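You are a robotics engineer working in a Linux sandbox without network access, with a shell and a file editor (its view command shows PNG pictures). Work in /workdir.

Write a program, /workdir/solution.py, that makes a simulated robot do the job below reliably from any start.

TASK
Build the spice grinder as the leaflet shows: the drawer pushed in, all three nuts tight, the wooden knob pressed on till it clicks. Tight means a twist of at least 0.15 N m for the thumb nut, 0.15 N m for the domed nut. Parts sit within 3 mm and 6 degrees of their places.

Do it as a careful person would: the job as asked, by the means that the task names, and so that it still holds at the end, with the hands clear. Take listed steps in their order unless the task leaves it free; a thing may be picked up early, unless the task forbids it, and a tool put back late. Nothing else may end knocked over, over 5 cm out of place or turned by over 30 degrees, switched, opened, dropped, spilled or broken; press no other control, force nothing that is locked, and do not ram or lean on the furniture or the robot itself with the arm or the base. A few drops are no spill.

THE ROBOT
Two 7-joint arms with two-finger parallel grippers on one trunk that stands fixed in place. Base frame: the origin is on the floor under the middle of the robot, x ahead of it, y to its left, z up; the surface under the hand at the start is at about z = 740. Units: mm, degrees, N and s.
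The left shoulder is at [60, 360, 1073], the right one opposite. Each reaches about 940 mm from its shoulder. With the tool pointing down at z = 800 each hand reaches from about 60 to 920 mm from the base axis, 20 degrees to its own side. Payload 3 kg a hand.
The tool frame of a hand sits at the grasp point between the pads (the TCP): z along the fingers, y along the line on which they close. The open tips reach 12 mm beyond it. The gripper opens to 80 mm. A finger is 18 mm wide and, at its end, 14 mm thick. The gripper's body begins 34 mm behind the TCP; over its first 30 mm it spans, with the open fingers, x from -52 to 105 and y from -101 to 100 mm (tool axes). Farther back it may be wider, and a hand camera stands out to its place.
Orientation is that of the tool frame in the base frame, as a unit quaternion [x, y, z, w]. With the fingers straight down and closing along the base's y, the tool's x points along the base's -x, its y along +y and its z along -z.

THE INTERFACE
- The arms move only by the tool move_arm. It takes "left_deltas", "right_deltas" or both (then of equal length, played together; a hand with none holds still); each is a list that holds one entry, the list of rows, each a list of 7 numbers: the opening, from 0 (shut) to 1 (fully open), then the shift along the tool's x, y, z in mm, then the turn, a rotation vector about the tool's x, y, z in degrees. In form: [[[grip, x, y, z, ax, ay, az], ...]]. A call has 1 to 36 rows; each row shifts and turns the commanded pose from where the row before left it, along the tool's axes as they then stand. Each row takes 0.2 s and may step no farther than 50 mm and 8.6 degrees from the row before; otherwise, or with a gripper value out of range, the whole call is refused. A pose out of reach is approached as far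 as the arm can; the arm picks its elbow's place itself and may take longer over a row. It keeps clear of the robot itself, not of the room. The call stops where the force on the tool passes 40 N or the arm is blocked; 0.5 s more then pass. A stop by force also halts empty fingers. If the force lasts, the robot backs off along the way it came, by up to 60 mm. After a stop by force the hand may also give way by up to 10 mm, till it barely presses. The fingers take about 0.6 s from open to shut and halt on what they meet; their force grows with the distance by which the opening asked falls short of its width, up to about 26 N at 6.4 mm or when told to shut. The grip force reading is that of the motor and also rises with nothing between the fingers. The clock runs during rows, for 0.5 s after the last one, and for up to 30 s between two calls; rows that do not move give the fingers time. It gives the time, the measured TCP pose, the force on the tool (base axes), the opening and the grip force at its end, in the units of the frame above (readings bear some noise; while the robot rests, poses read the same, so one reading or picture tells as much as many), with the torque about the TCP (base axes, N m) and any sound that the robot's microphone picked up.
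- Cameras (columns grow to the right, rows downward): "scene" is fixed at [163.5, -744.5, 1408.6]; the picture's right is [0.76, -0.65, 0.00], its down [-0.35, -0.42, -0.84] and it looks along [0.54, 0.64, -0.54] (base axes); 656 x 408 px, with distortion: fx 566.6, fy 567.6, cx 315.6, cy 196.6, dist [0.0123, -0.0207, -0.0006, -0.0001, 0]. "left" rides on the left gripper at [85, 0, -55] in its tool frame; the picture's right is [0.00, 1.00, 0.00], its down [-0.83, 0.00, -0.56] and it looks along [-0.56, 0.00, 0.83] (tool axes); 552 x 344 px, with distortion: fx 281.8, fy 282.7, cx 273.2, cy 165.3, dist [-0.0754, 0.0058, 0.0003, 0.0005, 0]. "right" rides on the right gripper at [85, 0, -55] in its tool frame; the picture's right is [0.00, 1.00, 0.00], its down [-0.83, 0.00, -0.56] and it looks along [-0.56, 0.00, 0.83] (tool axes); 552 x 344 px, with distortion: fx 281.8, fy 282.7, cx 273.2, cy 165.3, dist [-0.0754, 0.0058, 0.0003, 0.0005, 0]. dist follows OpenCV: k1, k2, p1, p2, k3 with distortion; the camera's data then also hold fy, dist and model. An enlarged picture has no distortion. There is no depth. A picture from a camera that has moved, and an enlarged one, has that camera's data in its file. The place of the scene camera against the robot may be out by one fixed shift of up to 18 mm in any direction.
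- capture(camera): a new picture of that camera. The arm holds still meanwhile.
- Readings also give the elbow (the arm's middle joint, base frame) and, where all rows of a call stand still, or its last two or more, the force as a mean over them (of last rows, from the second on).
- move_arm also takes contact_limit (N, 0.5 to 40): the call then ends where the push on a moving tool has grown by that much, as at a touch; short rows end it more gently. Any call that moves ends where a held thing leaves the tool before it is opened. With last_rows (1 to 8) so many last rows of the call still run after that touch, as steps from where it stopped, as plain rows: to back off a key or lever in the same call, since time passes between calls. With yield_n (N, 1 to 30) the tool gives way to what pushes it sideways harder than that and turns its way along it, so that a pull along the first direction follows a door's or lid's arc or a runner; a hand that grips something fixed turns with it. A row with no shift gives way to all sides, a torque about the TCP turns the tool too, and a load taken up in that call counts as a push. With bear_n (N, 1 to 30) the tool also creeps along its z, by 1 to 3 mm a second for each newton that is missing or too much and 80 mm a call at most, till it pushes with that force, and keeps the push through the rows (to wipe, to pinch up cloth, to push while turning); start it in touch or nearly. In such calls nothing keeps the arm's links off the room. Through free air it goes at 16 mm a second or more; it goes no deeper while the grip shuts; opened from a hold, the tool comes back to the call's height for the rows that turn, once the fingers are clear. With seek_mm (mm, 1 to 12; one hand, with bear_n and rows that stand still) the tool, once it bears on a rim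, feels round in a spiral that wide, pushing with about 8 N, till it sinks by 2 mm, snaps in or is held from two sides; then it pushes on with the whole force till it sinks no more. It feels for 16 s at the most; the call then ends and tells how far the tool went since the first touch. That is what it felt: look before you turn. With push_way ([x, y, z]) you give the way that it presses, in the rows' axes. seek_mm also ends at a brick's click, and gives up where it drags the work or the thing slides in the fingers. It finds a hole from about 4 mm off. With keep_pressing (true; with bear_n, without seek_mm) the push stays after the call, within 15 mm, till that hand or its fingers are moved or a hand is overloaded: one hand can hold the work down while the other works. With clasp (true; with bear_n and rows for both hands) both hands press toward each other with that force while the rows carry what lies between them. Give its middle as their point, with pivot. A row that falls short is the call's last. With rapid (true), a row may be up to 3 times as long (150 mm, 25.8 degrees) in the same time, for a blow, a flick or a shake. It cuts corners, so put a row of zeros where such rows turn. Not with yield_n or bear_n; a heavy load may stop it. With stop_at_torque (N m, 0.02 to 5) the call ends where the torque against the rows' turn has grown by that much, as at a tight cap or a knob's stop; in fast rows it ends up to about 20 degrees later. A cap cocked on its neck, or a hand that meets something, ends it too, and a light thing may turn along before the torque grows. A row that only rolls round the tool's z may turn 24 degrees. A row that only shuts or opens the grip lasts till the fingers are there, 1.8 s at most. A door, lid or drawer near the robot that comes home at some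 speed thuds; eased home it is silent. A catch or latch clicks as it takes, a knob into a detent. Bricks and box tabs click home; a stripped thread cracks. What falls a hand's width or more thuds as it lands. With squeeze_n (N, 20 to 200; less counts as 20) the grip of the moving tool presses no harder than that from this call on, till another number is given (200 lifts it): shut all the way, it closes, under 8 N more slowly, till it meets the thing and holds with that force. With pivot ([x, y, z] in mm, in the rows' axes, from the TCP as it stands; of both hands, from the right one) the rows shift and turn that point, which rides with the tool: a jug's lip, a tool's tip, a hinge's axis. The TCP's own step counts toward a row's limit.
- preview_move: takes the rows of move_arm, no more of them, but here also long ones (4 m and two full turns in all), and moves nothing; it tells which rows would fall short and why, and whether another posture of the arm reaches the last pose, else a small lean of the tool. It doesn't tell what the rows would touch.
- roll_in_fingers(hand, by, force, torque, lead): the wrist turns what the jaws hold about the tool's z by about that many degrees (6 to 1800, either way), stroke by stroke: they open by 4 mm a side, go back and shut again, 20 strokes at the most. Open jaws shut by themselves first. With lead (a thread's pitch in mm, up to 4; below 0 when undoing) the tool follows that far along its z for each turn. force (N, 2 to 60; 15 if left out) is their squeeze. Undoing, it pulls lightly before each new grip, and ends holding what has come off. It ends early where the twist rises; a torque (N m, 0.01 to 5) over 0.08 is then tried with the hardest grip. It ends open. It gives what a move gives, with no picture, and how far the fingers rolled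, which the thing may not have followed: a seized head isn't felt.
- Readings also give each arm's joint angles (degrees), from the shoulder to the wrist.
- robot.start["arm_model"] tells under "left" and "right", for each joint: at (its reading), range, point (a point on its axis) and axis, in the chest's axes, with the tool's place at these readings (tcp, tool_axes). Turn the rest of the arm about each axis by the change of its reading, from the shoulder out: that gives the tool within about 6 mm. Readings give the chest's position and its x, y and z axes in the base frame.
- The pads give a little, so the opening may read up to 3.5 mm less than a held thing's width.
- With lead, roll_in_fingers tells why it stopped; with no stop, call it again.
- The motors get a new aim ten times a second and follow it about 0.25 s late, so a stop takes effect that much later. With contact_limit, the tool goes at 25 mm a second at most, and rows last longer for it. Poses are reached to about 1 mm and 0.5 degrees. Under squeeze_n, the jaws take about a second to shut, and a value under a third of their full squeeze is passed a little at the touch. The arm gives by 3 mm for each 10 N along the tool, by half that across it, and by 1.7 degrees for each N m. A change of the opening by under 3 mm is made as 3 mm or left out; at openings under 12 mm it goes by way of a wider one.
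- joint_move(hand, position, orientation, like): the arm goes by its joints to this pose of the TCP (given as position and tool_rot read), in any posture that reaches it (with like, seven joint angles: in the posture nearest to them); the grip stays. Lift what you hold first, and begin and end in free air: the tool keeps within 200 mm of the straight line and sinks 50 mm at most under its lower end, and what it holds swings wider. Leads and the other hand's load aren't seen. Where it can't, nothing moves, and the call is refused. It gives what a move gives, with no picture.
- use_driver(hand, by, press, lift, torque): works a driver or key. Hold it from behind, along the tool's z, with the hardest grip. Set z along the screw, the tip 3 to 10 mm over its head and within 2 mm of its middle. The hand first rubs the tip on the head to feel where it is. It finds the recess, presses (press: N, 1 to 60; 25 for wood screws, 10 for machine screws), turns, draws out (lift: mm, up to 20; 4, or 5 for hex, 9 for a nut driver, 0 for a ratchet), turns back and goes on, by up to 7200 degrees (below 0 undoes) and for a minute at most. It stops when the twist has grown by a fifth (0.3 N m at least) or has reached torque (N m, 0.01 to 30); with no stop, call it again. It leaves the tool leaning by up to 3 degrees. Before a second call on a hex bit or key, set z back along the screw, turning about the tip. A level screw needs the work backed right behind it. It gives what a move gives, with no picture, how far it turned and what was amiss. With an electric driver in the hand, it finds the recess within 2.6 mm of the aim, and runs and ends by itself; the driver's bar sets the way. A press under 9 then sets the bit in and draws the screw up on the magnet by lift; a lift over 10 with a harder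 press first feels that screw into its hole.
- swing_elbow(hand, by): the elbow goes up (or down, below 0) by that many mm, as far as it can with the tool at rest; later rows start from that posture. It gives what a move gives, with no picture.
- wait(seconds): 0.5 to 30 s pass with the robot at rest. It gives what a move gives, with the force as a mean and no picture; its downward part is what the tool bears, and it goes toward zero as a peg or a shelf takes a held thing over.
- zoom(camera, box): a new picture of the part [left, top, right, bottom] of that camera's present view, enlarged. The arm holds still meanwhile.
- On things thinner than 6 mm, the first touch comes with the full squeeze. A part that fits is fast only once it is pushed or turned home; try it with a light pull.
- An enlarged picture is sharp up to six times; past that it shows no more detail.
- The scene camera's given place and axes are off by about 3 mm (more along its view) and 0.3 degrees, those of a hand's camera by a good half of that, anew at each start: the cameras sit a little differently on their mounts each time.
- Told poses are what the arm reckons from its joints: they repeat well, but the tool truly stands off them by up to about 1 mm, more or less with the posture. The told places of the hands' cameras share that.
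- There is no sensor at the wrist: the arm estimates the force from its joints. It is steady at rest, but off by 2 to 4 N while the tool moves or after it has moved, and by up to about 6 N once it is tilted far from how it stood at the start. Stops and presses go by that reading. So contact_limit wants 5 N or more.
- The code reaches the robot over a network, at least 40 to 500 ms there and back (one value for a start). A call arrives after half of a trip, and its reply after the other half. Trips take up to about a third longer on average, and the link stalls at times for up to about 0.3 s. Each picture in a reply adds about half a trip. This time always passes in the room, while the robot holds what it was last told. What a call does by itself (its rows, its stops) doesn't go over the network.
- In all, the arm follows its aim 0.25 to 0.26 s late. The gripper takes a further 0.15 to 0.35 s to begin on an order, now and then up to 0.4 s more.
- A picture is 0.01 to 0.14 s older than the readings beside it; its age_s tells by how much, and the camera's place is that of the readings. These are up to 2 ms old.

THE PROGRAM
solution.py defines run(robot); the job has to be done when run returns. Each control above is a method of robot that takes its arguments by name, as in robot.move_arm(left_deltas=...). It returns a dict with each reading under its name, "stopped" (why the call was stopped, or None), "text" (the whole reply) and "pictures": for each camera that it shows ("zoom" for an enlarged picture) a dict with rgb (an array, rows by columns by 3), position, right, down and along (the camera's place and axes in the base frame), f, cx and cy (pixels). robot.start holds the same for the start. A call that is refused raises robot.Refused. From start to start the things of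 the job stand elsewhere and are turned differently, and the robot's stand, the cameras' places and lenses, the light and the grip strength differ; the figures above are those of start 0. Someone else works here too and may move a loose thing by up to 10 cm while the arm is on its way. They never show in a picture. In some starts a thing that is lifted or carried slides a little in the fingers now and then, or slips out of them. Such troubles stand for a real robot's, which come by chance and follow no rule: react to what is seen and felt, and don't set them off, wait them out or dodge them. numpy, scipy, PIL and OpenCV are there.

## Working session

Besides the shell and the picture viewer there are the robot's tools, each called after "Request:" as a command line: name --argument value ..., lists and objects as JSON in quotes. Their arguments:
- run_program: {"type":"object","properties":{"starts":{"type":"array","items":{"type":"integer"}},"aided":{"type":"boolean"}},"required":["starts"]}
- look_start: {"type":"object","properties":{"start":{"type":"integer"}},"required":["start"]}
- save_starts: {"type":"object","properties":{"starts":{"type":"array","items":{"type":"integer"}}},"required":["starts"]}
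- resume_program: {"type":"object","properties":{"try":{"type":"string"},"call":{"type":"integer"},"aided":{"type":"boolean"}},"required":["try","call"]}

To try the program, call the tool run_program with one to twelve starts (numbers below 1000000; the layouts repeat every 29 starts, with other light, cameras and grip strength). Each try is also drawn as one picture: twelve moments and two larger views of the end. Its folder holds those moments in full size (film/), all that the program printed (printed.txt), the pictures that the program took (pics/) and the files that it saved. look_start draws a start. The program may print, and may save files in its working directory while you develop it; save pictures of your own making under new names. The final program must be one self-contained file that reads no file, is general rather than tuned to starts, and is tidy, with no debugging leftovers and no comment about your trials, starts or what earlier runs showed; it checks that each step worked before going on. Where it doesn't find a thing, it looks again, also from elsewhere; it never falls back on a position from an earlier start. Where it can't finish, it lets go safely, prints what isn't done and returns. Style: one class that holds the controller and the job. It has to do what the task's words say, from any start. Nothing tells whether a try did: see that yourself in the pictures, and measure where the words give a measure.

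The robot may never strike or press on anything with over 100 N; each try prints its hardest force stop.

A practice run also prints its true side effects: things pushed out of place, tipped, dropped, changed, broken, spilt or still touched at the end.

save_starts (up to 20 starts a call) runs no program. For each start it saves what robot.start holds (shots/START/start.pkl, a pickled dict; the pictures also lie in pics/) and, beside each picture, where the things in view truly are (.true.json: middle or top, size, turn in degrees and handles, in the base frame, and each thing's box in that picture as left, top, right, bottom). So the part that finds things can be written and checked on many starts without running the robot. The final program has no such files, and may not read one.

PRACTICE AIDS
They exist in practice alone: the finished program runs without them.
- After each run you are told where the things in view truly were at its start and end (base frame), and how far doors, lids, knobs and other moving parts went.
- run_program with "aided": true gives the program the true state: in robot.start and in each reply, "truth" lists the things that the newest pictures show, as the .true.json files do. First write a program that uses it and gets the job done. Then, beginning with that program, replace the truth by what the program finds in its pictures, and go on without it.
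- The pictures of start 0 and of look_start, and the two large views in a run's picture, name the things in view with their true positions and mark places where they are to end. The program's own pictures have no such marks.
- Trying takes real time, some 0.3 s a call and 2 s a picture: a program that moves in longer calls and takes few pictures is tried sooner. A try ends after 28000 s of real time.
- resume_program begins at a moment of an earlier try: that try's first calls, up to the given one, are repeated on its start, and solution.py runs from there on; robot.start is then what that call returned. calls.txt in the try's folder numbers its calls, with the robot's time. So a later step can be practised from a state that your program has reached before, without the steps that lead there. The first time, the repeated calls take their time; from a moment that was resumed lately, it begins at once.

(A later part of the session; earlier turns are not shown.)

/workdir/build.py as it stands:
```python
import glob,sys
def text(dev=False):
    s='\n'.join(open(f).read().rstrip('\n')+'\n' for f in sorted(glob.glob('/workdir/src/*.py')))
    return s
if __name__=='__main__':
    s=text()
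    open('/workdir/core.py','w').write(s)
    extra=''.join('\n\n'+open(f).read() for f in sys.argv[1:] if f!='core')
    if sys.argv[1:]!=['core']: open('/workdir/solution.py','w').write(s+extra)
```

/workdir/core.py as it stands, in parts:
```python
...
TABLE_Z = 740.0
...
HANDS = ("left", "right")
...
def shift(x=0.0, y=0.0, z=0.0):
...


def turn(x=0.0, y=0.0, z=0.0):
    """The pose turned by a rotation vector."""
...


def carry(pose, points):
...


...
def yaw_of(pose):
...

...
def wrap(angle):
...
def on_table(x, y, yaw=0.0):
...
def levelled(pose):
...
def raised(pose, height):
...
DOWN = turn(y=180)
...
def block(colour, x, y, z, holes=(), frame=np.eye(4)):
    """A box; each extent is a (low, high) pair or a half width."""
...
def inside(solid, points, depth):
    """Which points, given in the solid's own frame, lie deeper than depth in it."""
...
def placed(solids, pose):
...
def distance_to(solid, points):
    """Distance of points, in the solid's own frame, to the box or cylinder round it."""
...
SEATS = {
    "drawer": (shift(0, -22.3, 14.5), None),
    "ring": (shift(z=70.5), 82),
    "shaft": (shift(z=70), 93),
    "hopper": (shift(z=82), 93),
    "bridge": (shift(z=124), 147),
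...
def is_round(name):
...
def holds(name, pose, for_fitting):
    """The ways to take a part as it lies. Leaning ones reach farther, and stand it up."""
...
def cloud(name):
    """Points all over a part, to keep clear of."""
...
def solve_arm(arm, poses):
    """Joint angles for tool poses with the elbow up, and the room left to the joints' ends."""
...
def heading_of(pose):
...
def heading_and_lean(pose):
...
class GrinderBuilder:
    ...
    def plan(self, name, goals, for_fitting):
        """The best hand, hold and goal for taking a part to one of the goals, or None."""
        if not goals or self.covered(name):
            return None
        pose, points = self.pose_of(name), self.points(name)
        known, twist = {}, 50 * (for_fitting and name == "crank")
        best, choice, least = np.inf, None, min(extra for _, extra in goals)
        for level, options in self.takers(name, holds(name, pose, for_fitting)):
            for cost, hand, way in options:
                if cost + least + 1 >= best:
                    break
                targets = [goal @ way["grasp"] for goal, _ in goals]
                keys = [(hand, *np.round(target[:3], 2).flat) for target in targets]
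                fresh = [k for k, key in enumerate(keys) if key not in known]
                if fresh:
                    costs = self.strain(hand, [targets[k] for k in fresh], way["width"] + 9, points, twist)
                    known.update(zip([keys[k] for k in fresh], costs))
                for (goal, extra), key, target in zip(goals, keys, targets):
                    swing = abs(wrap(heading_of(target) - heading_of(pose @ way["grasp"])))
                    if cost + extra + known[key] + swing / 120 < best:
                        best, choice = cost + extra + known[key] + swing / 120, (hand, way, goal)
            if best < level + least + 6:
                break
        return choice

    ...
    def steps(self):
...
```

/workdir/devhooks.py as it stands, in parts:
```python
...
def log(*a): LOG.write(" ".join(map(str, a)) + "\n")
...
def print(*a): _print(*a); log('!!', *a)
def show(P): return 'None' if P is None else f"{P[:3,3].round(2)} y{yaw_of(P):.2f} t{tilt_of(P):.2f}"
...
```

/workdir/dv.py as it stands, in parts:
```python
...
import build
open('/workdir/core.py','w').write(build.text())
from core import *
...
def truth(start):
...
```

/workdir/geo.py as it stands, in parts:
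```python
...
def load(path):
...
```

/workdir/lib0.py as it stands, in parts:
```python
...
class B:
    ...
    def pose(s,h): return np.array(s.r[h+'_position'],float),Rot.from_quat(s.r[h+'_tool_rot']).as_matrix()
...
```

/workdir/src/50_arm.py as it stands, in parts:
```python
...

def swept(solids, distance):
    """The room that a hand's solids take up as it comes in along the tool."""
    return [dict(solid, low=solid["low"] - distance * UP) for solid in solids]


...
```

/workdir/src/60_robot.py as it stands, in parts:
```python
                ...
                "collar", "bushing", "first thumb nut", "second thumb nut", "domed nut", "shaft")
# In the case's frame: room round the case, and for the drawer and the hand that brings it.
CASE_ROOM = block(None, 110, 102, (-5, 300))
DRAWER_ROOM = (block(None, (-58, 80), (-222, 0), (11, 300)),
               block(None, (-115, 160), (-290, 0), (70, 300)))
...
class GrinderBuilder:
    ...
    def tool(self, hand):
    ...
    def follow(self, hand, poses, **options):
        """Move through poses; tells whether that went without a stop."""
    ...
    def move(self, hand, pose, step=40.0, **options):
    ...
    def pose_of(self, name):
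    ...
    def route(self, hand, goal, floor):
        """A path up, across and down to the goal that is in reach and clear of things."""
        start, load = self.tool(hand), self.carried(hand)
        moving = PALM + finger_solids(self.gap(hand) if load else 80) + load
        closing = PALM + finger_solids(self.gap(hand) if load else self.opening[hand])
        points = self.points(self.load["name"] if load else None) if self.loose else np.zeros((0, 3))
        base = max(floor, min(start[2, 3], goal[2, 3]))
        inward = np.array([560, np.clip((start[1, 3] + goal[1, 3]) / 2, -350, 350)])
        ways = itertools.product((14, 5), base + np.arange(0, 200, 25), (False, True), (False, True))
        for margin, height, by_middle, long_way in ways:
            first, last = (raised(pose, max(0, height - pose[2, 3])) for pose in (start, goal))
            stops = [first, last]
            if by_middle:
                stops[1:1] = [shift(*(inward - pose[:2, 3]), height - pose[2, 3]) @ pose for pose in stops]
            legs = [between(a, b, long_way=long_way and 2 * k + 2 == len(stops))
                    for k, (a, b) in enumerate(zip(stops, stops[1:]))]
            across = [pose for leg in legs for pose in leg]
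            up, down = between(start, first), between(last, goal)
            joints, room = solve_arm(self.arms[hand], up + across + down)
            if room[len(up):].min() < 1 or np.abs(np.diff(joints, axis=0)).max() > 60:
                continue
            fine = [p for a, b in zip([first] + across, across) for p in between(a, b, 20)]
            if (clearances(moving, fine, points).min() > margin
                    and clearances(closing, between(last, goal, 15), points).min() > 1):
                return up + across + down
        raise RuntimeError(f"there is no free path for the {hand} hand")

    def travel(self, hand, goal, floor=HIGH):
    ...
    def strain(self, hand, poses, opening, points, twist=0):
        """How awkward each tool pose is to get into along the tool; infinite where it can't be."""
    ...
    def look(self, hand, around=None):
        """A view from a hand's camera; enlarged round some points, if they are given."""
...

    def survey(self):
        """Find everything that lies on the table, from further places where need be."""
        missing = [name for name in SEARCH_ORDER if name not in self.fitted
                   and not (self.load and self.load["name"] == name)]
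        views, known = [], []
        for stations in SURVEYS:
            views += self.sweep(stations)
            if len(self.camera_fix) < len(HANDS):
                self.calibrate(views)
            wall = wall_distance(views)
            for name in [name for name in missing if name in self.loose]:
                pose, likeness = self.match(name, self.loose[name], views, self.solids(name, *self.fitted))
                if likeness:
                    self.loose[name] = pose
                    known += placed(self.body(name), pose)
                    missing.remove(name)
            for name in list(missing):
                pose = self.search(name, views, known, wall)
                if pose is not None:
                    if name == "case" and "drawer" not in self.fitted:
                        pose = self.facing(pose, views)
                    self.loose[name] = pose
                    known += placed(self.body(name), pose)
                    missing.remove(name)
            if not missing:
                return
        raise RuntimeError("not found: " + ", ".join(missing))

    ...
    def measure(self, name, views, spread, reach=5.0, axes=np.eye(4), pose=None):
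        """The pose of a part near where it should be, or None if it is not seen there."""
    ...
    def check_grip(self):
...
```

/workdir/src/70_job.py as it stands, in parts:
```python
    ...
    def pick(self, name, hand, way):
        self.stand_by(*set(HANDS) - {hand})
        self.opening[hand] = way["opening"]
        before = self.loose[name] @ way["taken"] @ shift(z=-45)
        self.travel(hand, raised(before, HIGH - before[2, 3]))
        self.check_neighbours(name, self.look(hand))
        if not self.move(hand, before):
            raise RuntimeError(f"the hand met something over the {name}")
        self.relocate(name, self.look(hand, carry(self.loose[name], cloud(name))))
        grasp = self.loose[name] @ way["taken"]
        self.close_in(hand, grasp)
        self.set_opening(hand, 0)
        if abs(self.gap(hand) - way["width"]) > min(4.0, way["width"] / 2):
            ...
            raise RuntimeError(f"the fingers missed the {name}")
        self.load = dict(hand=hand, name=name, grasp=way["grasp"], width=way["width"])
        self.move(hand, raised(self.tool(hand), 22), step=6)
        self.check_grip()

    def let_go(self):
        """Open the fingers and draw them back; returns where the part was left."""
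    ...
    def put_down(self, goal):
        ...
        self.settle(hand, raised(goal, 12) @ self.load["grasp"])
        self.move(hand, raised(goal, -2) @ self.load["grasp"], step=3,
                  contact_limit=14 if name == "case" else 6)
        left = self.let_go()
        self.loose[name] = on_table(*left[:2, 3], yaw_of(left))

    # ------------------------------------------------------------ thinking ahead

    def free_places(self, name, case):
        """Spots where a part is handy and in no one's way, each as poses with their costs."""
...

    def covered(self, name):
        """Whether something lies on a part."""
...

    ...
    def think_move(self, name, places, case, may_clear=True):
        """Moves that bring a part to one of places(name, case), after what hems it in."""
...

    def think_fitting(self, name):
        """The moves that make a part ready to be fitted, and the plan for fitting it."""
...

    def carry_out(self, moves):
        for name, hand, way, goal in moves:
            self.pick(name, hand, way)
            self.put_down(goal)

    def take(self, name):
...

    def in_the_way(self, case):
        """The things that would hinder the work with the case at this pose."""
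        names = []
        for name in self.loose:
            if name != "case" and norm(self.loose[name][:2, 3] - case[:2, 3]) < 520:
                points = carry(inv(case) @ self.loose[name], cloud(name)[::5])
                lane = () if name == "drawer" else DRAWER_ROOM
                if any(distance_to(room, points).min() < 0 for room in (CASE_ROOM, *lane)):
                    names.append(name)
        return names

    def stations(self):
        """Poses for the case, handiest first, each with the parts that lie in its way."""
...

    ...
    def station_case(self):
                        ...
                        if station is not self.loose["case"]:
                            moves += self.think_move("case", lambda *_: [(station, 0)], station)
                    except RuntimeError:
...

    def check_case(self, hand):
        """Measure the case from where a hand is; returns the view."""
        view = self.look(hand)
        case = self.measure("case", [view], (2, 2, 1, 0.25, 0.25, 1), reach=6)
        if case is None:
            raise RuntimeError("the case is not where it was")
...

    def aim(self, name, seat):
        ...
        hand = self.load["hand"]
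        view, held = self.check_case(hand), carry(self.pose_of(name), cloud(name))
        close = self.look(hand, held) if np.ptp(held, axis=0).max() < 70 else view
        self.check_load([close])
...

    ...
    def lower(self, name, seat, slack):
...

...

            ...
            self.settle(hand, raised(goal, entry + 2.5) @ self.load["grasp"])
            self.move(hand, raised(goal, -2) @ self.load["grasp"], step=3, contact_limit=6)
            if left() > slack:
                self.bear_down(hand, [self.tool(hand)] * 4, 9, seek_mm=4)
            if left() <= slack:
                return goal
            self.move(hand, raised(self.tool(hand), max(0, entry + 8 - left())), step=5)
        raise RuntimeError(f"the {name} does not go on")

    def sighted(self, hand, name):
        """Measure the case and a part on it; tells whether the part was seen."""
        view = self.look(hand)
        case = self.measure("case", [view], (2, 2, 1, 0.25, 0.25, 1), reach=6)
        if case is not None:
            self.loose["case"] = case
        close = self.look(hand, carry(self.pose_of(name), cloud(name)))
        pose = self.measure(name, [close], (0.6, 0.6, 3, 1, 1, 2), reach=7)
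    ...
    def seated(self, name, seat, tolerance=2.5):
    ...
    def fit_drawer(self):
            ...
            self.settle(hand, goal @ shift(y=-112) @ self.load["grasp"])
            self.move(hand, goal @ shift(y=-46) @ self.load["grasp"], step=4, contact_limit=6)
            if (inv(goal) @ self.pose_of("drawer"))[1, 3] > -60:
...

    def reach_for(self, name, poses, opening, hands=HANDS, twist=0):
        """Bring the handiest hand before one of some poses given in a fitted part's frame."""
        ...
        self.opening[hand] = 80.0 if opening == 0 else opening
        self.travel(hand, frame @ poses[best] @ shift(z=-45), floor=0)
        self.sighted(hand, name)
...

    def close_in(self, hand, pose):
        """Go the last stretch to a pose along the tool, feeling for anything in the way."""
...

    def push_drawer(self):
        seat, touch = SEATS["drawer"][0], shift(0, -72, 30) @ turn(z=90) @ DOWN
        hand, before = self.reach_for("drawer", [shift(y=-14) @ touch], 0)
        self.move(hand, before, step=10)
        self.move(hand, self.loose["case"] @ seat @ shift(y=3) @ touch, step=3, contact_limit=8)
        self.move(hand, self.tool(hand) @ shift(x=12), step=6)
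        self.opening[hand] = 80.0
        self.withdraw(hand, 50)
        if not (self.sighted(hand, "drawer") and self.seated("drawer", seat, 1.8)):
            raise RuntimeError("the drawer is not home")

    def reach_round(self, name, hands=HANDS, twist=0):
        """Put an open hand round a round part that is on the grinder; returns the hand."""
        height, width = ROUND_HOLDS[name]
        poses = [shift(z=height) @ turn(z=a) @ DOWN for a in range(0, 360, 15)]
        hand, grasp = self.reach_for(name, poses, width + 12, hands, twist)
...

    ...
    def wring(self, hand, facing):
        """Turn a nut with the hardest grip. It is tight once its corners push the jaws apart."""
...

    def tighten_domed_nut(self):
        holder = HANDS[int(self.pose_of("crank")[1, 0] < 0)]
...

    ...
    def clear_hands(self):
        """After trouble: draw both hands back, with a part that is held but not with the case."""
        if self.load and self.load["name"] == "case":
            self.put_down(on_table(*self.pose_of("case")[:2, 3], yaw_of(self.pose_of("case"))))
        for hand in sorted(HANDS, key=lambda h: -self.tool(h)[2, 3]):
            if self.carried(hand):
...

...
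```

View /workdir/m1.png

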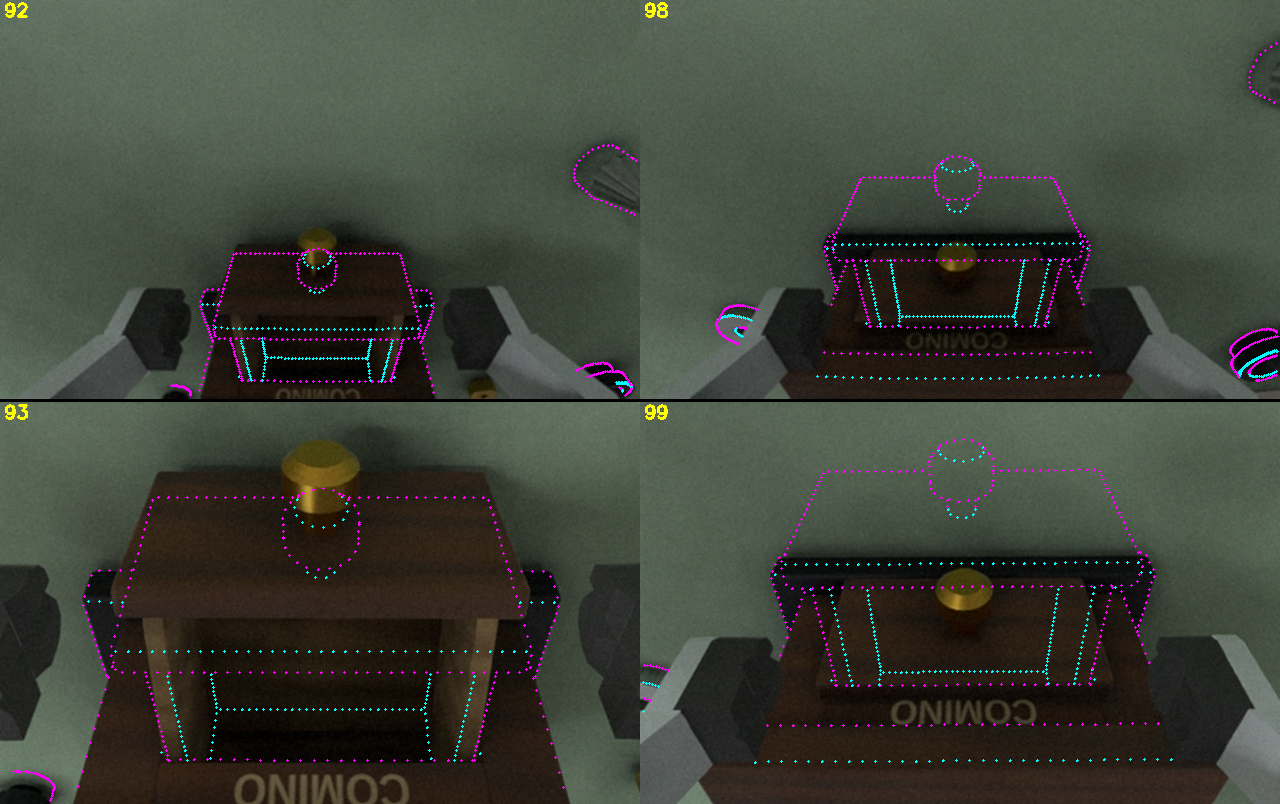

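```bash
cd /workdir; python - <<'E'
p='src/70_job.py'; s=open(p).read()
def rep(a,b,cnt=1):
    global s
    assert s.count(a)>=1,a
    s=s.replace(a,b)
def cut(a,b,new):
    global s
    i=s.index(a); j=s.index(b,i); s=s[:i]+new+s[j:]
rep('''        self.load = dict(hand=hand, name=name, grasp=way["grasp"], width=way["width"])
        self.move(hand, raised(self.tool(hand), 22), step=6)
        self.check_grip()
''','''        self.load = dict(hand=hand, name=name, grasp=way["grasp"], width=way["width"])
        if name != "case":
            self.move(hand, raised(self.tool(hand), 22), step=6)
            self.check_grip()
''')
rep('''        self.move(hand, raised(goal, -2) @ self.load["grasp"], step=3,
                  contact_limit=14 if name == "case" else 6)
        left = self.let_go()
        self.loose[name] = on_table(*left[:2, 3], yaw_of(left))
''','''        self.move(hand, raised(goal, -2) @ self.load["grasp"], step=3, contact_limit=6)
        left = self.let_go()
        self.loose[name] = on_table(*left[:2, 3], yaw_of(left))

    def slide_case(self, goal):
        """The case is too heavy to hang from its rim, so it is drawn over the table."""
        hand = self.load["hand"]
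        grasp = self.load["grasp"] = inv(self.loose["case"]) @ self.tool(hand)
        path = [raised(pose, 2) @ grasp for pose in table_path(self.loose["case"], goal, 6, 2.5)]
        arrived = self.follow(hand, path + [raised(path[-1], -2)])
        self.let_go()
        self.check_case(hand, 6)
        if not arrived:
            raise RuntimeError("the case was held up on its way")
''')
cut("    def free_places","    def covered",'''    def kept_free(self, case, lane):
        """The room that is needed to bring the case to a pose, and to work on it there."""
        rooms = placed([CASE_ROOM, *DRAWER_ROOM] if lane else [CASE_ROOM], case)
        return rooms + [room for pose in table_path(self.loose["case"], case, 25, 12)
                        for room in placed([SLIDING_ROOM], pose)]

    def free_places(self, name, case):
        """Spots where a part is handy and in no one's way, each as poses with their costs."""
        own, points = cloud(name), self.points(name)
        middle = (own[:, :2].min(axis=0) + own[:, :2].max(axis=0)) / 2
        radius = norm(own[:, :2] - middle, axis=1).max()
        spots = np.array([(x, y, TABLE_Z + np.ptp(own[:, 2]))
                          for x in range(440, 741, 20) for y in range(-440, 441, 20)])
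        gaps = [cKDTree(points[points[:, 2] > TABLE_Z + z, :2]).query(spots[:, :2])[0] - margin
                for z, margin in ((-5, 25), (35, 45))]
        gaps += [distance_to(room, carry(inv(room["frame"]), spots))
                 for room in self.kept_free(case, "drawer" not in self.fitted)]
        free = np.min(gaps, axis=0) - radius
        costs = (norm(spots - self.pose_of(name)[:3, 3], axis=1) / 80 + np.abs(spots[:, 1]) / 200
                 + np.maximum(0, 35 - free) / 6)
        yaws = (-45, 0, 45, 135, 180, 225)
        if is_round(name) or name == "drawer":
            yaws = range(0, 360, 30) if is_round(name) else range(-135, -44, 30)
        chosen = []
        for k in np.argsort(costs):
            if free[k] > 0 and all(norm(spots[k] - spots[other]) > 60 for other in chosen):
                chosen.append(k)
        return [[(on_table(*spots[k, :2], yaw) @ shift(*-middle), costs[k]) for yaw in yaws]
                for k in chosen]

''')
rep('''    def think_fitting(self''','''    def think_slide(self, station):
        """Moves that bring the case to a station, changing the hold where one won't do."""
        path, moves = [self.loose["case"], *table_path(self.loose["case"], station, 25, 8)], []
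        while len(path) > 1:
            points, options = self.points("case"), []
            for _, takers in self.takers("case", holds("case", path[0], False)):
                for cost, hand, way in takers:
                    costs = self.strain(hand, [p @ way["taken"] for p in path], way["opening"], points)
                    count = np.argmax(np.append(costs, np.inf))
                    options.append((cost + costs[:count].max(initial=0) - 30 * count, count, hand, way))
            _, count, hand, way = min(options, key=lambda option: option[0], default=[0] * 4)
            if count < 2 or len(moves) > 2:
                raise RuntimeError("the case cannot be brought there")
            path = path[count - 1:]
            self.loose["case"] = path[0]
            moves.append(("case", hand, way, path[0]))
        return moves

    def think_fitting(self''')
rep('''            self.pick(name, hand, way)
            self.put_down(goal)
''','''            self.pick(name, hand, way)
            (self.slide_case if name == "case" else self.put_down)(goal)
''')
cut("    def in_the_way","    def stations",'''    def in_the_way(self, case):
        """The things that would hinder bringing the case to a pose, or the work there."""
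        names = []
        for lane, group in ((False, {"drawer"}), (True, self.loose.keys() - {"case", "drawer"})):
            points = {name: carry(self.loose[name], cloud(name)[::9]) for name in group}
            owners = np.repeat(list(points), [len(own) for own in points.values()])
            points = np.vstack(list(points.values()))
            for room in self.kept_free(case, lane):
                names += owners[inside(room, carry(inv(room["frame"]), points), 0)].tolist()
        return sorted(set(names))

''')
rep('''moves += self.think_move("case", lambda *_: [(station, 0)], station)''','''moves += self.think_slide(station)''')
rep('''    def check_case(self, hand):
        """Measure the case from where a hand is; returns the view."""
        view = self.look(hand)
        case = self.measure("case", [view], (2, 2, 1, 0.25, 0.25, 1), reach=6)
''','''    def check_case(self, hand, doubt=2):
        """Measure the case from where a hand is; returns the view."""
        view = self.look(hand)
        case = self.measure("case", [view], (doubt, doubt, 1, 0.25, 0.25, doubt / 2), reach=3 * doubt)
''')
cut("        view = self.look(hand)\n        case = self.measure(\"case\", [view], (2, 2, 1, 0.25, 0.25, 1), reach=6)\n        if case is not None","        close = self.look","        self.check_case(hand)\n")
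rep("goal @ shift(y=-46) @ self.load","goal @ shift(y=-39) @ self.load")
rep("def reach_for(self, name, poses, opening, hands=HANDS, twist=0):","def reach_for(self, name, poses, opening, hands=HANDS, twist=0, back=45):")
rep("frame @ poses[best] @ shift(z=-45), floor=0)","frame @ poses[best] @ shift(z=-back), floor=0)")
cut("    def push_drawer","    def reach_round",'''    def push_drawer(self):
        seat, touch = SEATS["drawer"][0], shift(0, -72, 30) @ turn(z=90) @ DOWN
        hand, before = self.reach_for("drawer", [shift(y=-18) @ touch], 0, back=140)
        home = self.loose["case"] @ seat @ touch
        self.move(hand, raised(before, 38))
        self.close_in(hand, before)
        self.move(hand, home @ shift(x=-6), step=3, contact_limit=8)
        self.fitted["drawer"] = seat @ shift(y=min(0, -(inv(home) @ self.tool(hand))[0, 3]))
        self.move(hand, self.tool(hand) @ shift(x=12), step=6)
        self.opening[hand] = 80.0
        self.travel(hand, home @ shift(-40, 0, -140), floor=0)
        if not (self.sighted(hand, "drawer") and self.seated("drawer", seat)):
            raise RuntimeError("the drawer is not home")

''')
rep('''        if self.load and self.load["name"] == "case":
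            self.put_down(on_table(*self.pose_of("case")[:2, 3], yaw_of(self.pose_of("case"))))
''','')
rep("draw both hands back, with a part that is held but not with the case.","draw both hands back, with what they hold.")
open(p,'w').write(s)
p='src/60_robot.py'; s=open(p).read()
rep("DRAWER_ROOM = (block","SLIDING_ROOM = block(None, 88, 80, (-5, 300))\nDRAWER_ROOM = (block")
rep("room round the case, and for the drawer and the hand that brings it.","room to work round it, to slide it, and to bring the drawer.")
open(p,'w').write(s)
p='src/50_arm.py'; s=open(p).read()
rep("def swept(",'''def table_path(start, end, step, angle):
    """Poses on the table from after start to end."""
    way, swing = end[:2, 3] - start[:2, 3], wrap(yaw_of(end) - yaw_of(start))
    count = int(max(norm(way) / step, abs(swing) / angle)) + 1
    return [shift(*f * way) @ levelled(start) @ turn(z=f * swing) for f in np.arange(1, count + 1) / count]


def swept(''')
open(p,'w').write(s)
s=open('dry.py').read()
rep("    def tighten_domed_nut","    def slide_case(s,goal): s.notes[-1]+=f\">{goal[:2,3].round().astype(int).tolist()}@{yaw_of(goal):.0f}\"; super().slide_case(goal)\n    def wring(s,*a): return True\n    def tighten_domed_nut")
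open('dry.py','w').write(s)
s=open('devhooks.py').read()
rep("    def survey(self):","    def slide_case(self, goal): log(f\" slide {show(goal)}\"); super().slide_case(goal)\n    def survey(self):")
open('devhooks.py','w').write(s)
E
python build.py core; (OMP_NUM_THREADS=1 python dry.py 0 1 2 3 4 5 6 7 8 9 > d1.txt 2>&1 &); sleep 1; OMP_NUM_THREADS=1 python dry.py 10 11 12 13 14 15 16 17 18 19 > d2.txt 2>&1; sleep 20; cat d1.txt d2.txt
```

```text
0 OK 13s 264 domed nut:l[0, -10]>[440, -160] case:l>[680, 20]@-150 crank:r[0, 10]>[496, -260]@0 collar:r>[520, -100] knob:r[0, 50]>[440, -40]
1 FAIL drawer: there is no free path for the left hand 25s 27 drawer:l>[521, 440]@-75 case:l>[680, 100]@-165
2 OK 25s 257 ring:l>[680, 280] case:l>[640, 100]@-150 drawer:r[0, -30]>[661, -341]@-135 knob:r[0, -20]>[580, -100]
3 OK 13s 259 ring:l[0, -20]>[740, 300] case:r>[700, -20]@-150 second nut:r[0, -10]>[480, 80] knob:r[0, 50]>[580, -300]
4 OK 10s 238 drawer:l>[481, 359]@-135 case:l[0, -20]>[680, 60]@-90 knob:r[0, 50]>[460, -200]
5 OK 12s 247 drawer:l>[741, 180]@-75 case:l>[560, 100]@-60 bridge:r[0, 10]>[520, -320]@180 knob:r[0, 50]>[700, -260]
6 OK 14s 268 collar:r>[500, -100] case:l>[560, 60]@-120 drawer:l[0, -20]>[441, -300]@-105 domed nut:r[0, -10]>[720, 0] knob:r[0, -20]>[600, -300]
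7 OK 18s 292 bushing:l[0, -10]>[540, 0] domed nut:l[0, -10]>[460, 40] case:l>[700, 100]@0 drawer:l>[441, -120]@-105 shaft:l[0, -30]>[740, 260] first nut:r>[540, 200] knob:l[0, 50]>[480, 20]
8 OK 16s 269 drawer:l>[721, 440]@-105 case:l>[620, 40]@-105 ring:l[0, -10]>[740, 380] second nut:r[0, -10]>[600, -120] domed nut:r[0, 40]>[740, -100] knob:r[0, 50]>[620, -180]
9 OK 11s 263 drawer:r>[521, -440]@-105 case:l[12, -20]>[620, 40]@-45 domed nut:r[0, -10]>[740, -140] knob:r[0, 50]>[520, -280]
10 OK 15s 265 case:r>[620, 0]@-45 drawer:l[0, 10]>[481, 220]@-75 ring:r[0, -10]>[440, -60] knob:r[0, -20]>[580, -280]
11 OK 14s 276 bushing:l[0, -10]>[460, -60] second nut:l>[480, 240] case:l>[620, 40]@-120 bridge:r[12, 0]>[740, -420]@180 domed nut:r[0, -10]>[520, -100] knob:r[0, 50]>[440, -180]
12 OK 19s 260 drawer:r>[501, -361]@-135 knob:r[0, 50]>[460, -100] case:l>[620, 40]@-120 ring:l[0, -20]>[740, 200] crank:r>[529, -269]@-45
13 OK 12s 244 case:r>[620, -40]@-165 ring:r[0, 40]>[520, 120] knob:r[0, -20]>[740, -180]
14 OK 11s 246 second nut:l>[480, -40] case:l>[680, 20]@-120 knob:r[0, 50]>[600, -180]
15 OK 20s 279 case:l>[700, 80]@-135 drawer:l[0, 10]>[481, 440]@-75 ring:l[0, -20]>[560, 220] bridge:r[12, -10]>[740, -340]@180 crank:l[0, 10]>[771, 351]@-135 knob:r[0, -20]>[680, -200]
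16 FAIL crank: there is no free path for the left hand 41s 166 case:l>[640, 100]@-135 ring:l[0, -10]>[740, 320] crank:l[0, 40]>[496, -200]@0
17 OK 42s 267 collar:r[0, -10]>[460, 40] knob:r[0, -20]>[480, -60] case:l>[700, 20]@-150 second nut:r>[580, -80] crank:l[-5, 40]>[711, 271]@-135
18 OK 14s 251 case:l>[580, 60]@-105 bushing:l[0, 40]>[740, 180] knob:r[0, 50]>[540, -160]
19 OK 18s 237 case:r>[640, 20]@-150 ring:r[0, 40]>[560, -180] knob:r[0, 50]>[580, -280]
```

```bash
cd /workdir; cat > t12.py <<'E'
from dry import *
st=int(sys.argv[1])
class D(Dry):
    def route(s,hand,goal,floor):
        try: return super().route(hand,goal,floor)
        except RuntimeError:
            a=s.tool(hand); print(hand,'from',a[:3,3],heading_and_lean(a),'to',goal[:3,3],heading_and_lean(goal),floor,s.load and s.load['name'], solve_arm(s.arms[hand],[a,goal]))
            traceback.print_stack(limit=4); raise
b=D(st,truth(st))
for label,step in b.steps(): step()
E
(python t12.py 1 2>&1 | head -14 | cut -c1-250) & python t12.py 16 2>&1 | head -14 | cut -c1-250; wait
```

```text
Traceback (most recent call last):
  File "/workdir/t12.py", line 1, in <module>
    from dry import *
  File "/workdir/dry.py", line 2, in <module>
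    from dv import *
  File "/workdir/dv.py", line 7, in <module>
    np.set_printoptions(precision=2,suppress=True,linewidth=160)
    ^^
NameError: name 'np' is not defined
  File "/workdir/t12.py", line 10, in <module>
    for label,step in b.steps(): step()
  File "/workdir/core.py", line 1495, in fit_drawer
    self.travel(hand, self.loose["case"] @ seat @ shift(0, -122, 10) @ self.load["grasp"], floor=0)
  File "/workdir/core.py", line 933, in travel
    if not self.follow(hand, self.route(hand, goal, floor)):
  File "/workdir/t12.py", line 8, in route
    traceback.print_stack(limit=4); raise
left from [711.38 133.57 940.5 ] (np.float64(-75.00000000000009), array([ 0.,  0., -0.])) to [674.63 270.73 800.5 ] (np.float64(-75.00000000000004), array([ 0., -0.,  0.])) 0 drawer (array([[ 15.23,  32.11,   4.71,  92.5 ,  -3.03,  55.49, -54.05],
       [  4.31,  35.67,   3.96, 110.81,  -4.16,  33.64, -63.98]]), array([56.5 , 63.19]))
Traceback (most recent call last):
  File "/workdir/t12.py", line 10, in <module>
    for label,step in b.steps(): step()
                                 ~~~~^^
```

```bash
cd /workdir; sed -i "s|^open('/workdir/core.py','w').write(build.text())|_t=build.text()\nif open('/workdir/core.py').read()!=_t: open('/workdir/core.py','w').write(_t)|" dv.py; python - <<'E'
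p='src/60_robot.py'; s=open(p).read()
a='''                    costs = self.strain(hand, [targets[k] for k in fresh], way["width"] + 9, points, twist)
'''
b='''                    costs = sum(self.strain(hand, [targets[k] @ change for k in fresh],
                                            way["width"] + 9, points, twist) for change in changes)
'''
assert a in s; s=s.replace(a,b)
a='''        best, choice, least ='''
b='''        changes = [np.eye(4)] + [shift(x=85)] * (for_fitting and name == "drawer")
        best, choice, least ='''
s=s.replace(a,b); open(p,'w').write(s)
E
python build.py core; (python dry.py 1 2>&1 | head -14 | cut -c1-250) & python t12.py 16 2>&1 | grep -A1 " from \|core.py" | cut -c1-250; wait
```

```text
1 OK 34s 266 drawer:l>[521, 440]@-75 case:l>[680, 100]@-165 second nut:r>[440, 0] bushing:l[0, 20]>[580, -80] knob:r[0, 50]>[540, -160]
  File "/workdir/core.py", line 1198, in put_down
    self.travel(hand, raised(goal, 18) @ self.load["grasp"], floor=0)
  File "/workdir/core.py", line 933, in travel
    if not self.follow(hand, self.route(hand, goal, floor)):
--
left from [849.19  15.75 789.98] (np.float64(156.0), array([ 0., 40.,  0.])) to [ 586.   -200.    785.98] (np.float64(59.999999999999986), array([ 0., 40., -0.])) 0 crank (array([[  22.39,   71.04,    1.47,   62.69,   -3.11,    6.29, -178.67],
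       [  35.45,   61.62,    6.94,   69.26,   44.22,   52.01,   69.54]]), array([26.69, 33.26]))
--
  File "/workdir/core.py", line 1613, in fit_crank
    seat = self.take("crank")
  File "/workdir/core.py", line 1346, in take
    self.carry_out(moves)
--
  File "/workdir/core.py", line 1336, in carry_out
    (self.slide_case if name == "case" else self.put_down)(goal)
--
  File "/workdir/core.py", line 1198, in put_down
    self.travel(hand, raised(goal, 18) @ self.load["grasp"], floor=0)
--
  File "/workdir/core.py", line 933, in travel
    if not self.follow(hand, self.route(hand, goal, floor)):
--
  File "/workdir/core.py", line 930, in route
    raise RuntimeError(f"there is no free path for the {hand} hand")
```

```bash
cd /workdir; python - <<'E'
p='src/60_robot.py'; s=open(p).read()
a='''stops[1:1] = [shift(*(inward - pose[:2, 3]), height - pose[2, 3]) @ pose for pose in stops]'''
b='''stops[1:1] = [shift(*inward, height) @ turn(z=heading_of(pose)) @ DOWN for pose in stops]'''
assert a in s; s=s.replace(a,b); open(p,'w').write(s)
E
python build.py devhooks.py; python dry.py 16 | cut -c1-250
```

```text
16 OK 42s 259 case:l>[640, 100]@-135 ring:l[0, -10]>[740, 320] crank:l[0, 40]>[496, -200]@0 knob:r[0, -20]>[620, -100]
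```

Request:
run_program --starts '[14,18,5,13,9,19]' --aided true

```text
start 14: the program ran to its end; ended at 446 s after 210 calls; force stops 0; side effects: none; picture: runs/030_start14/film.png
truly, at the start (base frame, mm): spice grinder case middle [752.0, 54.0, 813.0], turned 100.0 degrees; grinder drawer middle [468.0, 102.0, 762.0], turned 90.0 degrees; grinding ring middle [817.0, 211.0, 751.0], turned 161.0 degrees; cone shaft middle [713.0, 339.0, 791.0], turned -103.0 degrees; copper hopper middle [529.0, 266.0, 761.0], turned 36.0 degrees; iron bridge middle [804.0, -164.0, 754.0], turned -107.0 degrees; white bushing middle [810.0, 280.0, 747.0], turned 114.0 degrees; notched collar middle [544.0, -318.0, 744.0], turned 141.0 degrees; red crank middle [606.0, -140.0, 752.0], turned 5.0 degrees; thumb nut middle [606.0, 153.0, 747.0], turned -24.0 degrees; thumb nut middle [584.0, 26.0, 747.0], turned -113.0 degrees; domed nut middle [563.0, -58.0, 749.0], turned -141.0 degrees; wooden knob middle [594.0, -217.0, 754.0], turned 74.0 degrees; grinder parts rest middle [778.0, -155.0, 745.0], turned -107.0 degrees; leaflet middle [983.0, -165.0, 873.0], turned -88.0 degrees
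truly, at the end (base frame, mm): spice grinder case middle [679.0, 21.0, 813.0], turned -134.0 degrees; grinder drawer middle [663.0, 36.0, 776.0], turned -134.0 degrees; grinding ring middle [678.0, 21.0, 821.0], turned 165.0 degrees; cone shaft middle [678.0, 22.0, 861.0], turned -102.0 degrees; copper hopper middle [678.0, 20.0, 843.0], turned 22.0 degrees; iron bridge middle [678.0, 21.0, 868.0], turned -134.0 degrees; white bushing middle [810.0, 280.0, 747.0], turned 114.0 degrees; notched collar middle [544.0, -318.0, 744.0], turned 141.0 degrees; red crank middle [606.0, -140.0, 752.0], turned 5.0 degrees; thumb nut middle [606.0, 153.0, 747.0], turned -24.0 degrees; thumb nut middle [637.0, -22.0, 880.0], turned -167.0 degrees; domed nut middle [563.0, -58.0, 749.0], turned -141.0 degrees; wooden knob middle [594.0, -217.0, 754.0], turned 74.0 degrees; grinder parts rest middle [778.0, -156.0, 745.0], turned -107.0 degrees; leaflet middle [983.0, -165.0, 873.0], turned -88.0 degrees
second thumb nut: there is no free path for the right hand
second thumb nut: there is no free path for the right hand
second thumb nut: there is no free path for the right hand
second thumb nut: there is no free path for the right hand
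second thumb nut: there is no free path for the right hand

start 18: the program ran to its end; ended at 476 s after 213 calls; force stops 0; side effects: none; picture: runs/030_start18/film.png
truly, at the start (base frame, mm): spice grinder case middle [491.0, 107.0, 813.0], turned -122.0 degrees; grinder drawer middle [742.0, 33.0, 762.0], turned -172.0 degrees; grinding ring middle [847.0, 277.0, 751.0], turned -16.0 degrees; cone shaft middle [775.0, 184.0, 791.0], turned -130.0 degrees; copper hopper middle [590.0, 321.0, 761.0], turned 146.0 degrees; iron bridge middle [743.0, -159.0, 754.0], turned -90.0 degrees; white bushing middle [857.0, 40.0, 747.0], turned -61.0 degrees; notched collar middle [776.0, -276.0, 744.0], turned 161.0 degrees; red crank middle [640.0, -323.0, 752.0], turned 81.0 degrees; thumb nut middle [557.0, -160.0, 747.0], turned 70.0 degrees; thumb nut middle [506.0, -68.0, 747.0], turned 174.0 degrees; domed nut middle [580.0, -292.0, 749.0], turned 73.0 degrees; wooden knob middle [477.0, -174.0, 754.0], turned 92.0 degrees; grinder parts rest middle [715.0, -159.0, 745.0], turned -90.0 degrees
truly, at the end (base frame, mm): spice grinder case middle [577.0, 61.0, 813.0], turned -105.0 degrees; grinder drawer middle [556.0, 67.0, 776.0], turned -105.0 degrees; grinding ring middle [577.0, 61.0, 821.0], turned -37.0 degrees; cone shaft middle [576.0, 61.0, 861.0], turned -130.0 degrees; copper hopper middle [576.0, 62.0, 843.0], turned 160.0 degrees; iron bridge middle [576.0, 61.0, 868.0], turned -105.0 degrees; white bushing middle [857.0, 40.0, 747.0], turned -61.0 degrees; notched collar middle [776.0, -276.0, 744.0], turned 161.0 degrees; red crank middle [640.0, -323.0, 752.0], turned 81.0 degrees; thumb nut middle [557.0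, -160.0, 747.0], turned 70.0 degrees; thumb nut middle [561.0, 3.0, 880.0], turned 101.0 degrees; domed nut middle [580.0, -292.0, 749.0], turned 73.0 degrees; wooden knob middle [477.0, -174.0, 754.0], turned 92.0 degrees; grinder parts rest middle [716.0, -159.0, 745.0], turned -90.0 degrees
ring: the ring is not where it was
run down: the case is not where it was
run down: there is no free path for the right hand
run down: there is no free path for the right hand
run down: there is no free path for the right hand
run down: there is no free path for the right hand

start 5: the program ran to its end; ended at 344 s after 214 calls; force stops 0; side effects: none; picture: runs/030_start5/film.png
truly, at the start (base frame, mm): spice grinder case middle [454.0, 95.0, 813.0], turned 7.0 degrees; grinder drawer middle [708.0, 167.0, 762.0], turned -71.0 degrees; grinding ring middle [679.0, -9.0, 751.0], turned 70.0 degrees; cone shaft middle [847.0, 282.0, 791.0], turned -86.0 degrees; copper hopper middle [572.0, 435.0, 761.0], turned 156.0 degrees; iron bridge middle [740.0, -136.0, 754.0], turned -81.0 degrees; white bushing middle [504.0, -167.0, 747.0], turned 141.0 degrees; notched collar middle [600.0, -30.0, 744.0], turned -132.0 degrees; red crank middle [463.0, -61.0, 752.0], turned -158.0 degrees; thumb nut middle [766.0, -15.0, 747.0], turned -141.0 degrees; thumb nut middle [739.0, -284.0, 747.0], turned -145.0 degrees; domed nut middle [585.0, -123.0, 749.0], turned 70.0 degrees; wooden knob middle [670.0, -254.0, 754.0], turned -31.0 degrees; grinder parts rest middle [712.0, -140.0, 745.0], turned -81.0 degrees; leaflet middle [944.0, -284.0, 873.0], turned -75.0 degrees
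truly, at the end (base frame, mm): spice grinder case middle [557.0, 100.0, 813.0], turned -58.0 degrees; grinder drawer middle [539.0, 88.0, 776.0], turned -58.0 degrees; grinding ring middle [557.0, 100.0, 821.0], turned 43.0 degrees; cone shaft middle [557.0, 101.0, 861.0], turned -82.0 degrees; copper hopper middle [556.0, 100.0, 843.0], turned 159.0 degrees; iron bridge middle [740.0, -136.0, 754.0], turned -81.0 degrees; white bushing middle [504.0, -167.0, 747.0], turned 141.0 degrees; notched collar middle [600.0, -30.0, 744.0], turned -132.0 degrees; red crank middle [463.0, -61.0, 752.0], turned -158.0 degrees; thumb nut middle [766.0, -15.0, 747.0], turned -141.0 degrees; thumb nut middle [739.0, -284.0, 747.0], turned -145.0 degrees; domed nut middle [585.0, -123.0, 749.0], turned 70.0 degrees; wooden knob middle [670.0, -254.0, 754.0], turned -31.0 degrees; grinder parts rest middle [712.0, -140.0, 745.0], turned -81.0 degrees
bridge: the bridge cannot be taken
bridge: the bridge cannot be taken
bridge: the bridge cannot be taken
bridge: the bridge cannot be taken
bridge: the bridge cannot be taken

start 13: the program ran to its end; ended at 338 s after 171 calls; force stops 0; side effects: none; picture: runs/030_start13/film.png
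truly, at the start (base frame, mm): spice grinder case middle [616.0, -75.0, 813.0], turned 169.0 degrees; grinder drawer middle [516.0, 100.0, 762.0], turned 90.0 degrees; grinding ring middle [877.0, -94.0, 751.0], turned 125.0 degrees; cone shaft middle [746.0, 125.0, 791.0], turned -64.0 degrees; copper hopper middle [587.0, 281.0, 761.0], turned -129.0 degrees; iron bridge middle [663.0, -272.0, 754.0], turned -70.0 degrees; white bushing middle [436.0, -240.0, 747.0], turned -129.0 degrees; notched collar middle [455.0, -82.0, 744.0], turned -65.0 degrees; red crank middle [682.0, -463.0, 752.0], turned 77.0 degrees; thumb nut middle [763.0, -101.0, 747.0], turned 150.0 degrees; thumb nut middle [452.0, -442.0, 747.0], turned -172.0 degrees; domed nut middle [482.0, -148.0, 749.0], turned -130.0 degrees; wooden knob middle [743.0, -196.0, 754.0], turned 25.0 degrees; grinder parts rest middle [637.0, -282.0, 745.0], turned -70.0 degrees
truly, at the end (base frame, mm): spice grinder case middle [603.0, -43.0, 813.0], turned -168.0 degrees; grinder drawer middle [599.0, -21.0, 776.0], turned -168.0 degrees; grinding ring middle [877.0, -94.0, 751.0], turned 125.0 degrees; cone shaft middle [746.0, 125.0, 791.0], turned -64.0 degrees; copper hopper middle [587.0, 281.0, 761.0], turned -129.0 degrees; iron bridge middle [663.0, -272.0, 754.0], turned -70.0 degrees; white bushing middle [436.0, -240.0, 747.0], turned -129.0 degrees; notched collar middle [455.0, -82.0, 744.0], turned -65.0 degrees; red crank middle [682.0, -463.0, 752.0], turned 77.0 degrees; thumb nut middle [763.0, -101.0, 747.0], turned 150.0 degrees; thumb nut middle [452.0, -442.0, 747.0], turned -172.0 degrees; domed nut middle [482.0, -148.0, 749.0], turned -130.0 degrees; wooden knob middle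 [743.0, -196.0, 754.0], turned 25.0 degrees; grinder parts rest middle [637.0, -282.0, 745.0], turned -70.0 degrees; leaflet middle [946.0, -395.0, 873.0], turned -89.0 degrees
ring: the right hand met something
ring: the right hand met something
ring: the right hand met something
ring: the right hand met something
ring: the right hand met something

start 9: the program ran to its end; ended at 241 s after 99 calls; force stops 0; side effects: none; picture: runs/030_start9/film.png
truly, at the start (base frame, mm): spice grinder case middle [888.0, 46.0, 813.0], turned 59.0 degrees; grinder drawer middle [694.0, 4.0, 762.0], turned -4.0 degrees; grinding ring middle [452.0, -6.0, 751.0], turned -169.0 degrees; cone shaft middle [738.0, 270.0, 791.0], turned -72.0 degrees; copper hopper middle [511.0, 257.0, 761.0], turned 42.0 degrees; iron bridge middle [749.0, -258.0, 754.0], turned -83.0 degrees; white bushing middle [816.0, -286.0, 747.0], turned 31.0 degrees; notched collar middle [672.0, -137.0, 744.0], turned -76.0 degrees; red crank middle [768.0, -128.0, 752.0], turned 35.0 degrees; thumb nut middle [652.0, -391.0, 747.0], turned 119.0 degrees; thumb nut middle [610.0, -112.0, 747.0], turned 163.0 degrees; domed nut middle [850.0, -201.0, 749.0], turned -9.0 degrees; wooden knob middle [474.0, -307.0, 754.0], turned -170.0 degrees; grinder parts rest middle [721.0, -261.0, 745.0], turned -83.0 degrees
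truly, at the end (base frame, mm): spice grinder case middle [793.0, 29.0, 813.0], turned 40.0 degrees; grinder drawer middle [459.0, -160.0, 762.0], turned -74.0 degrees; grinding ring middle [452.0, -6.0, 751.0], turned -169.0 degrees; cone shaft middle [738.0, 270.0, 791.0], turned -72.0 degrees; copper hopper middle [511.0, 257.0, 761.0], turned 42.0 degrees; iron bridge middle [749.0, -258.0, 754.0], turned -83.0 degrees; white bushing middle [816.0, -286.0, 747.0], turned 31.0 degrees; notched collar middle [672.0, -137.0, 744.0], turned -76.0 degrees; red crank middle [768.0, -128.0, 752.0], turned 35.0 degrees; thumb nut middle [652.0, -391.0, 747.0], turned 119.0 degrees; thumb nut middle [610.0, -112.0, 747.0], turned 163.0 degrees; domed nut middle [850.0, -201.0, 749.0], turned -9.0 degrees; wooden knob middle [474.0, -307.0, 754.0], turned -170.0 degrees; grinder parts rest middle [721.0, -261.0, 745.0], turned -83.0 degrees
case: the case was held up on its way
case: there is no room to work on the case
case: there is no room to work on the case
case: there is no room to work on the case
case: there is no room to work on the case

start 19: the program ran to its end; ended at 299 s after 169 calls; force stops 0; side effects: none; picture: runs/030_start19/film.png
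truly, at the start (base frame, mm): spice grinder case middle [681.0, 12.0, 813.0], turned -101.0 degrees; grinder drawer middle [474.0, 248.0, 762.0], turned -146.0 degrees; grinding ring middle [880.0, -63.0, 751.0], turned -159.0 degrees; cone shaft middle [717.0, 245.0, 791.0], turned -76.0 degrees; copper hopper middle [484.0, -45.0, 761.0], turned 75.0 degrees; iron bridge middle [736.0, -209.0, 754.0], turned -88.0 degrees; white bushing middle [679.0, -118.0, 747.0], turned -93.0 degrees; notched collar middle [447.0, -238.0, 744.0], turned 113.0 degrees; red crank middle [697.0, -383.0, 752.0], turned -105.0 degrees; thumb nut middle [489.0, -444.0, 747.0], turned 120.0 degrees; thumb nut middle [779.0, -110.0, 747.0], turned -90.0 degrees; domed nut middle [478.0, -300.0, 749.0], turned -32.0 degrees; wooden knob middle [594.0, -279.0, 754.0], turned -123.0 degrees; grinder parts rest middle [708.0, -209.0, 745.0], turned -88.0 degrees; leaflet middle [947.0, -399.0, 873.0], turned -82.0 degrees
truly, at the end (base frame, mm): spice grinder case middle [642.0, 18.0, 813.0], turned -134.0 degrees; grinder drawer middle [626.0, 33.0, 776.0], turned -134.0 degrees; grinding ring middle [880.0, -63.0, 751.0], turned -159.0 degrees; cone shaft middle [717.0, 245.0, 791.0], turned -76.0 degrees; copper hopper middle [484.0, -45.0, 761.0], turned 75.0 degrees; iron bridge middle [736.0, -209.0, 754.0], turned -88.0 degrees; white bushing middle [679.0, -118.0, 747.0], turned -93.0 degrees; notched collar middle [447.0, -238.0, 744.0], turned 113.0 degrees; red crank middle [697.0, -383.0, 752.0], turned -105.0 degrees; thumb nut middle [489.0, -444.0, 747.0], turned 120.0 degrees; thumb nut middle [779.0, -110.0, 747.0], turned -90.0 degrees; domed nut middle [478.0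, -300.0, 749.0], turned -32.0 degrees; wooden knob middle [594.0, -279.0, 754.0], turned -123.0 degrees; grinder parts rest middle [708.0, -209.0, 745.0], turned -88.0 degrees; leaflet middle [947.0, -399.0, 873.0], turned -82.0 degrees
ring: the right hand met something
ring: the right hand met something
ring: the right hand met something
ring: the right hand met something
ring: the right hand met something
```

```bash
cd /workdir; cat > sm.sh <<'E'
for d in runs/$1*; do echo -n "$d: "; grep "^==\|^!!" $d/log.txt | sed 's/== //; s/ (call /@/; s/, [0-9]* s, real [0-9]*)//' | cut -c1-120 | tr '\n' ';'; grep "^==" $d/log.txt | tail -1; done
E
sh sm.sh 030
```

```text
runs/030_start13: find@0;case@13;drawer@26;push@48;ring@62;!! ring: the right hand met something;!! ring: the right hand met something;!! ring: the right hand met something;!! ring: the right hand met something;!! ring: the right hand met something;== ring (call 62, 131 s, real 143)
runs/030_start14: find@0;case@13;drawer@44;push@61;ring@72;shaft@96;hopper@117;bridge@142;first thumb nut@169;run down@194;second thumb nut@204;!! second thumb nut: there is no free path for the right hand;!! second thumb nut: there is no free path for the right hand;!! second thumb nut: there is no free path for the right hand;!! second thumb nut: there is no free path for the right hand;!! second thumb nut: there is no free path for the right hand;== second thumb nut (call 204, 435 s, real 331)
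runs/030_start18: find@0;case@13;drawer@26;push@43;ring@57;!! ring: the ring is not where it was;shaft@99;hopper@120;bridge@139;first thumb nut@164;run down@192;!! run down: the case is not where it was;!! run down: there is no free path for the right hand;!! run down: there is no free path for the right hand;!! run down: there is no free path for the right hand;!! run down: there is no free path for the right hand;== run down (call 192, 321 s, real 264)
runs/030_start19: find@0;case@13;drawer@28;push@51;ring@63;!! ring: the right hand met something;!! ring: the right hand met something;!! ring: the right hand met something;!! ring: the right hand met something;!! ring: the right hand met something;== ring (call 63, 117 s, real 144)
runs/030_start5: find@0;case@13;drawer@46;push@68;ring@78;shaft@113;hopper@138;bridge@160;!! bridge: the bridge cannot be taken;!! bridge: the bridge cannot be taken;!! bridge: the bridge cannot be taken;!! bridge: the bridge cannot be taken;!! bridge: the bridge cannot be taken;== bridge (call 160, 249 s, real 228)
runs/030_start9: find@0;case@13;!! case: the case was held up on its way;!! case: there is no room to work on the case;!! case: there is no room to work on the case;!! case: there is no room to work on the case;!! case: there is no room to work on the case;== case (call 13, 12 s, real 78)
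```

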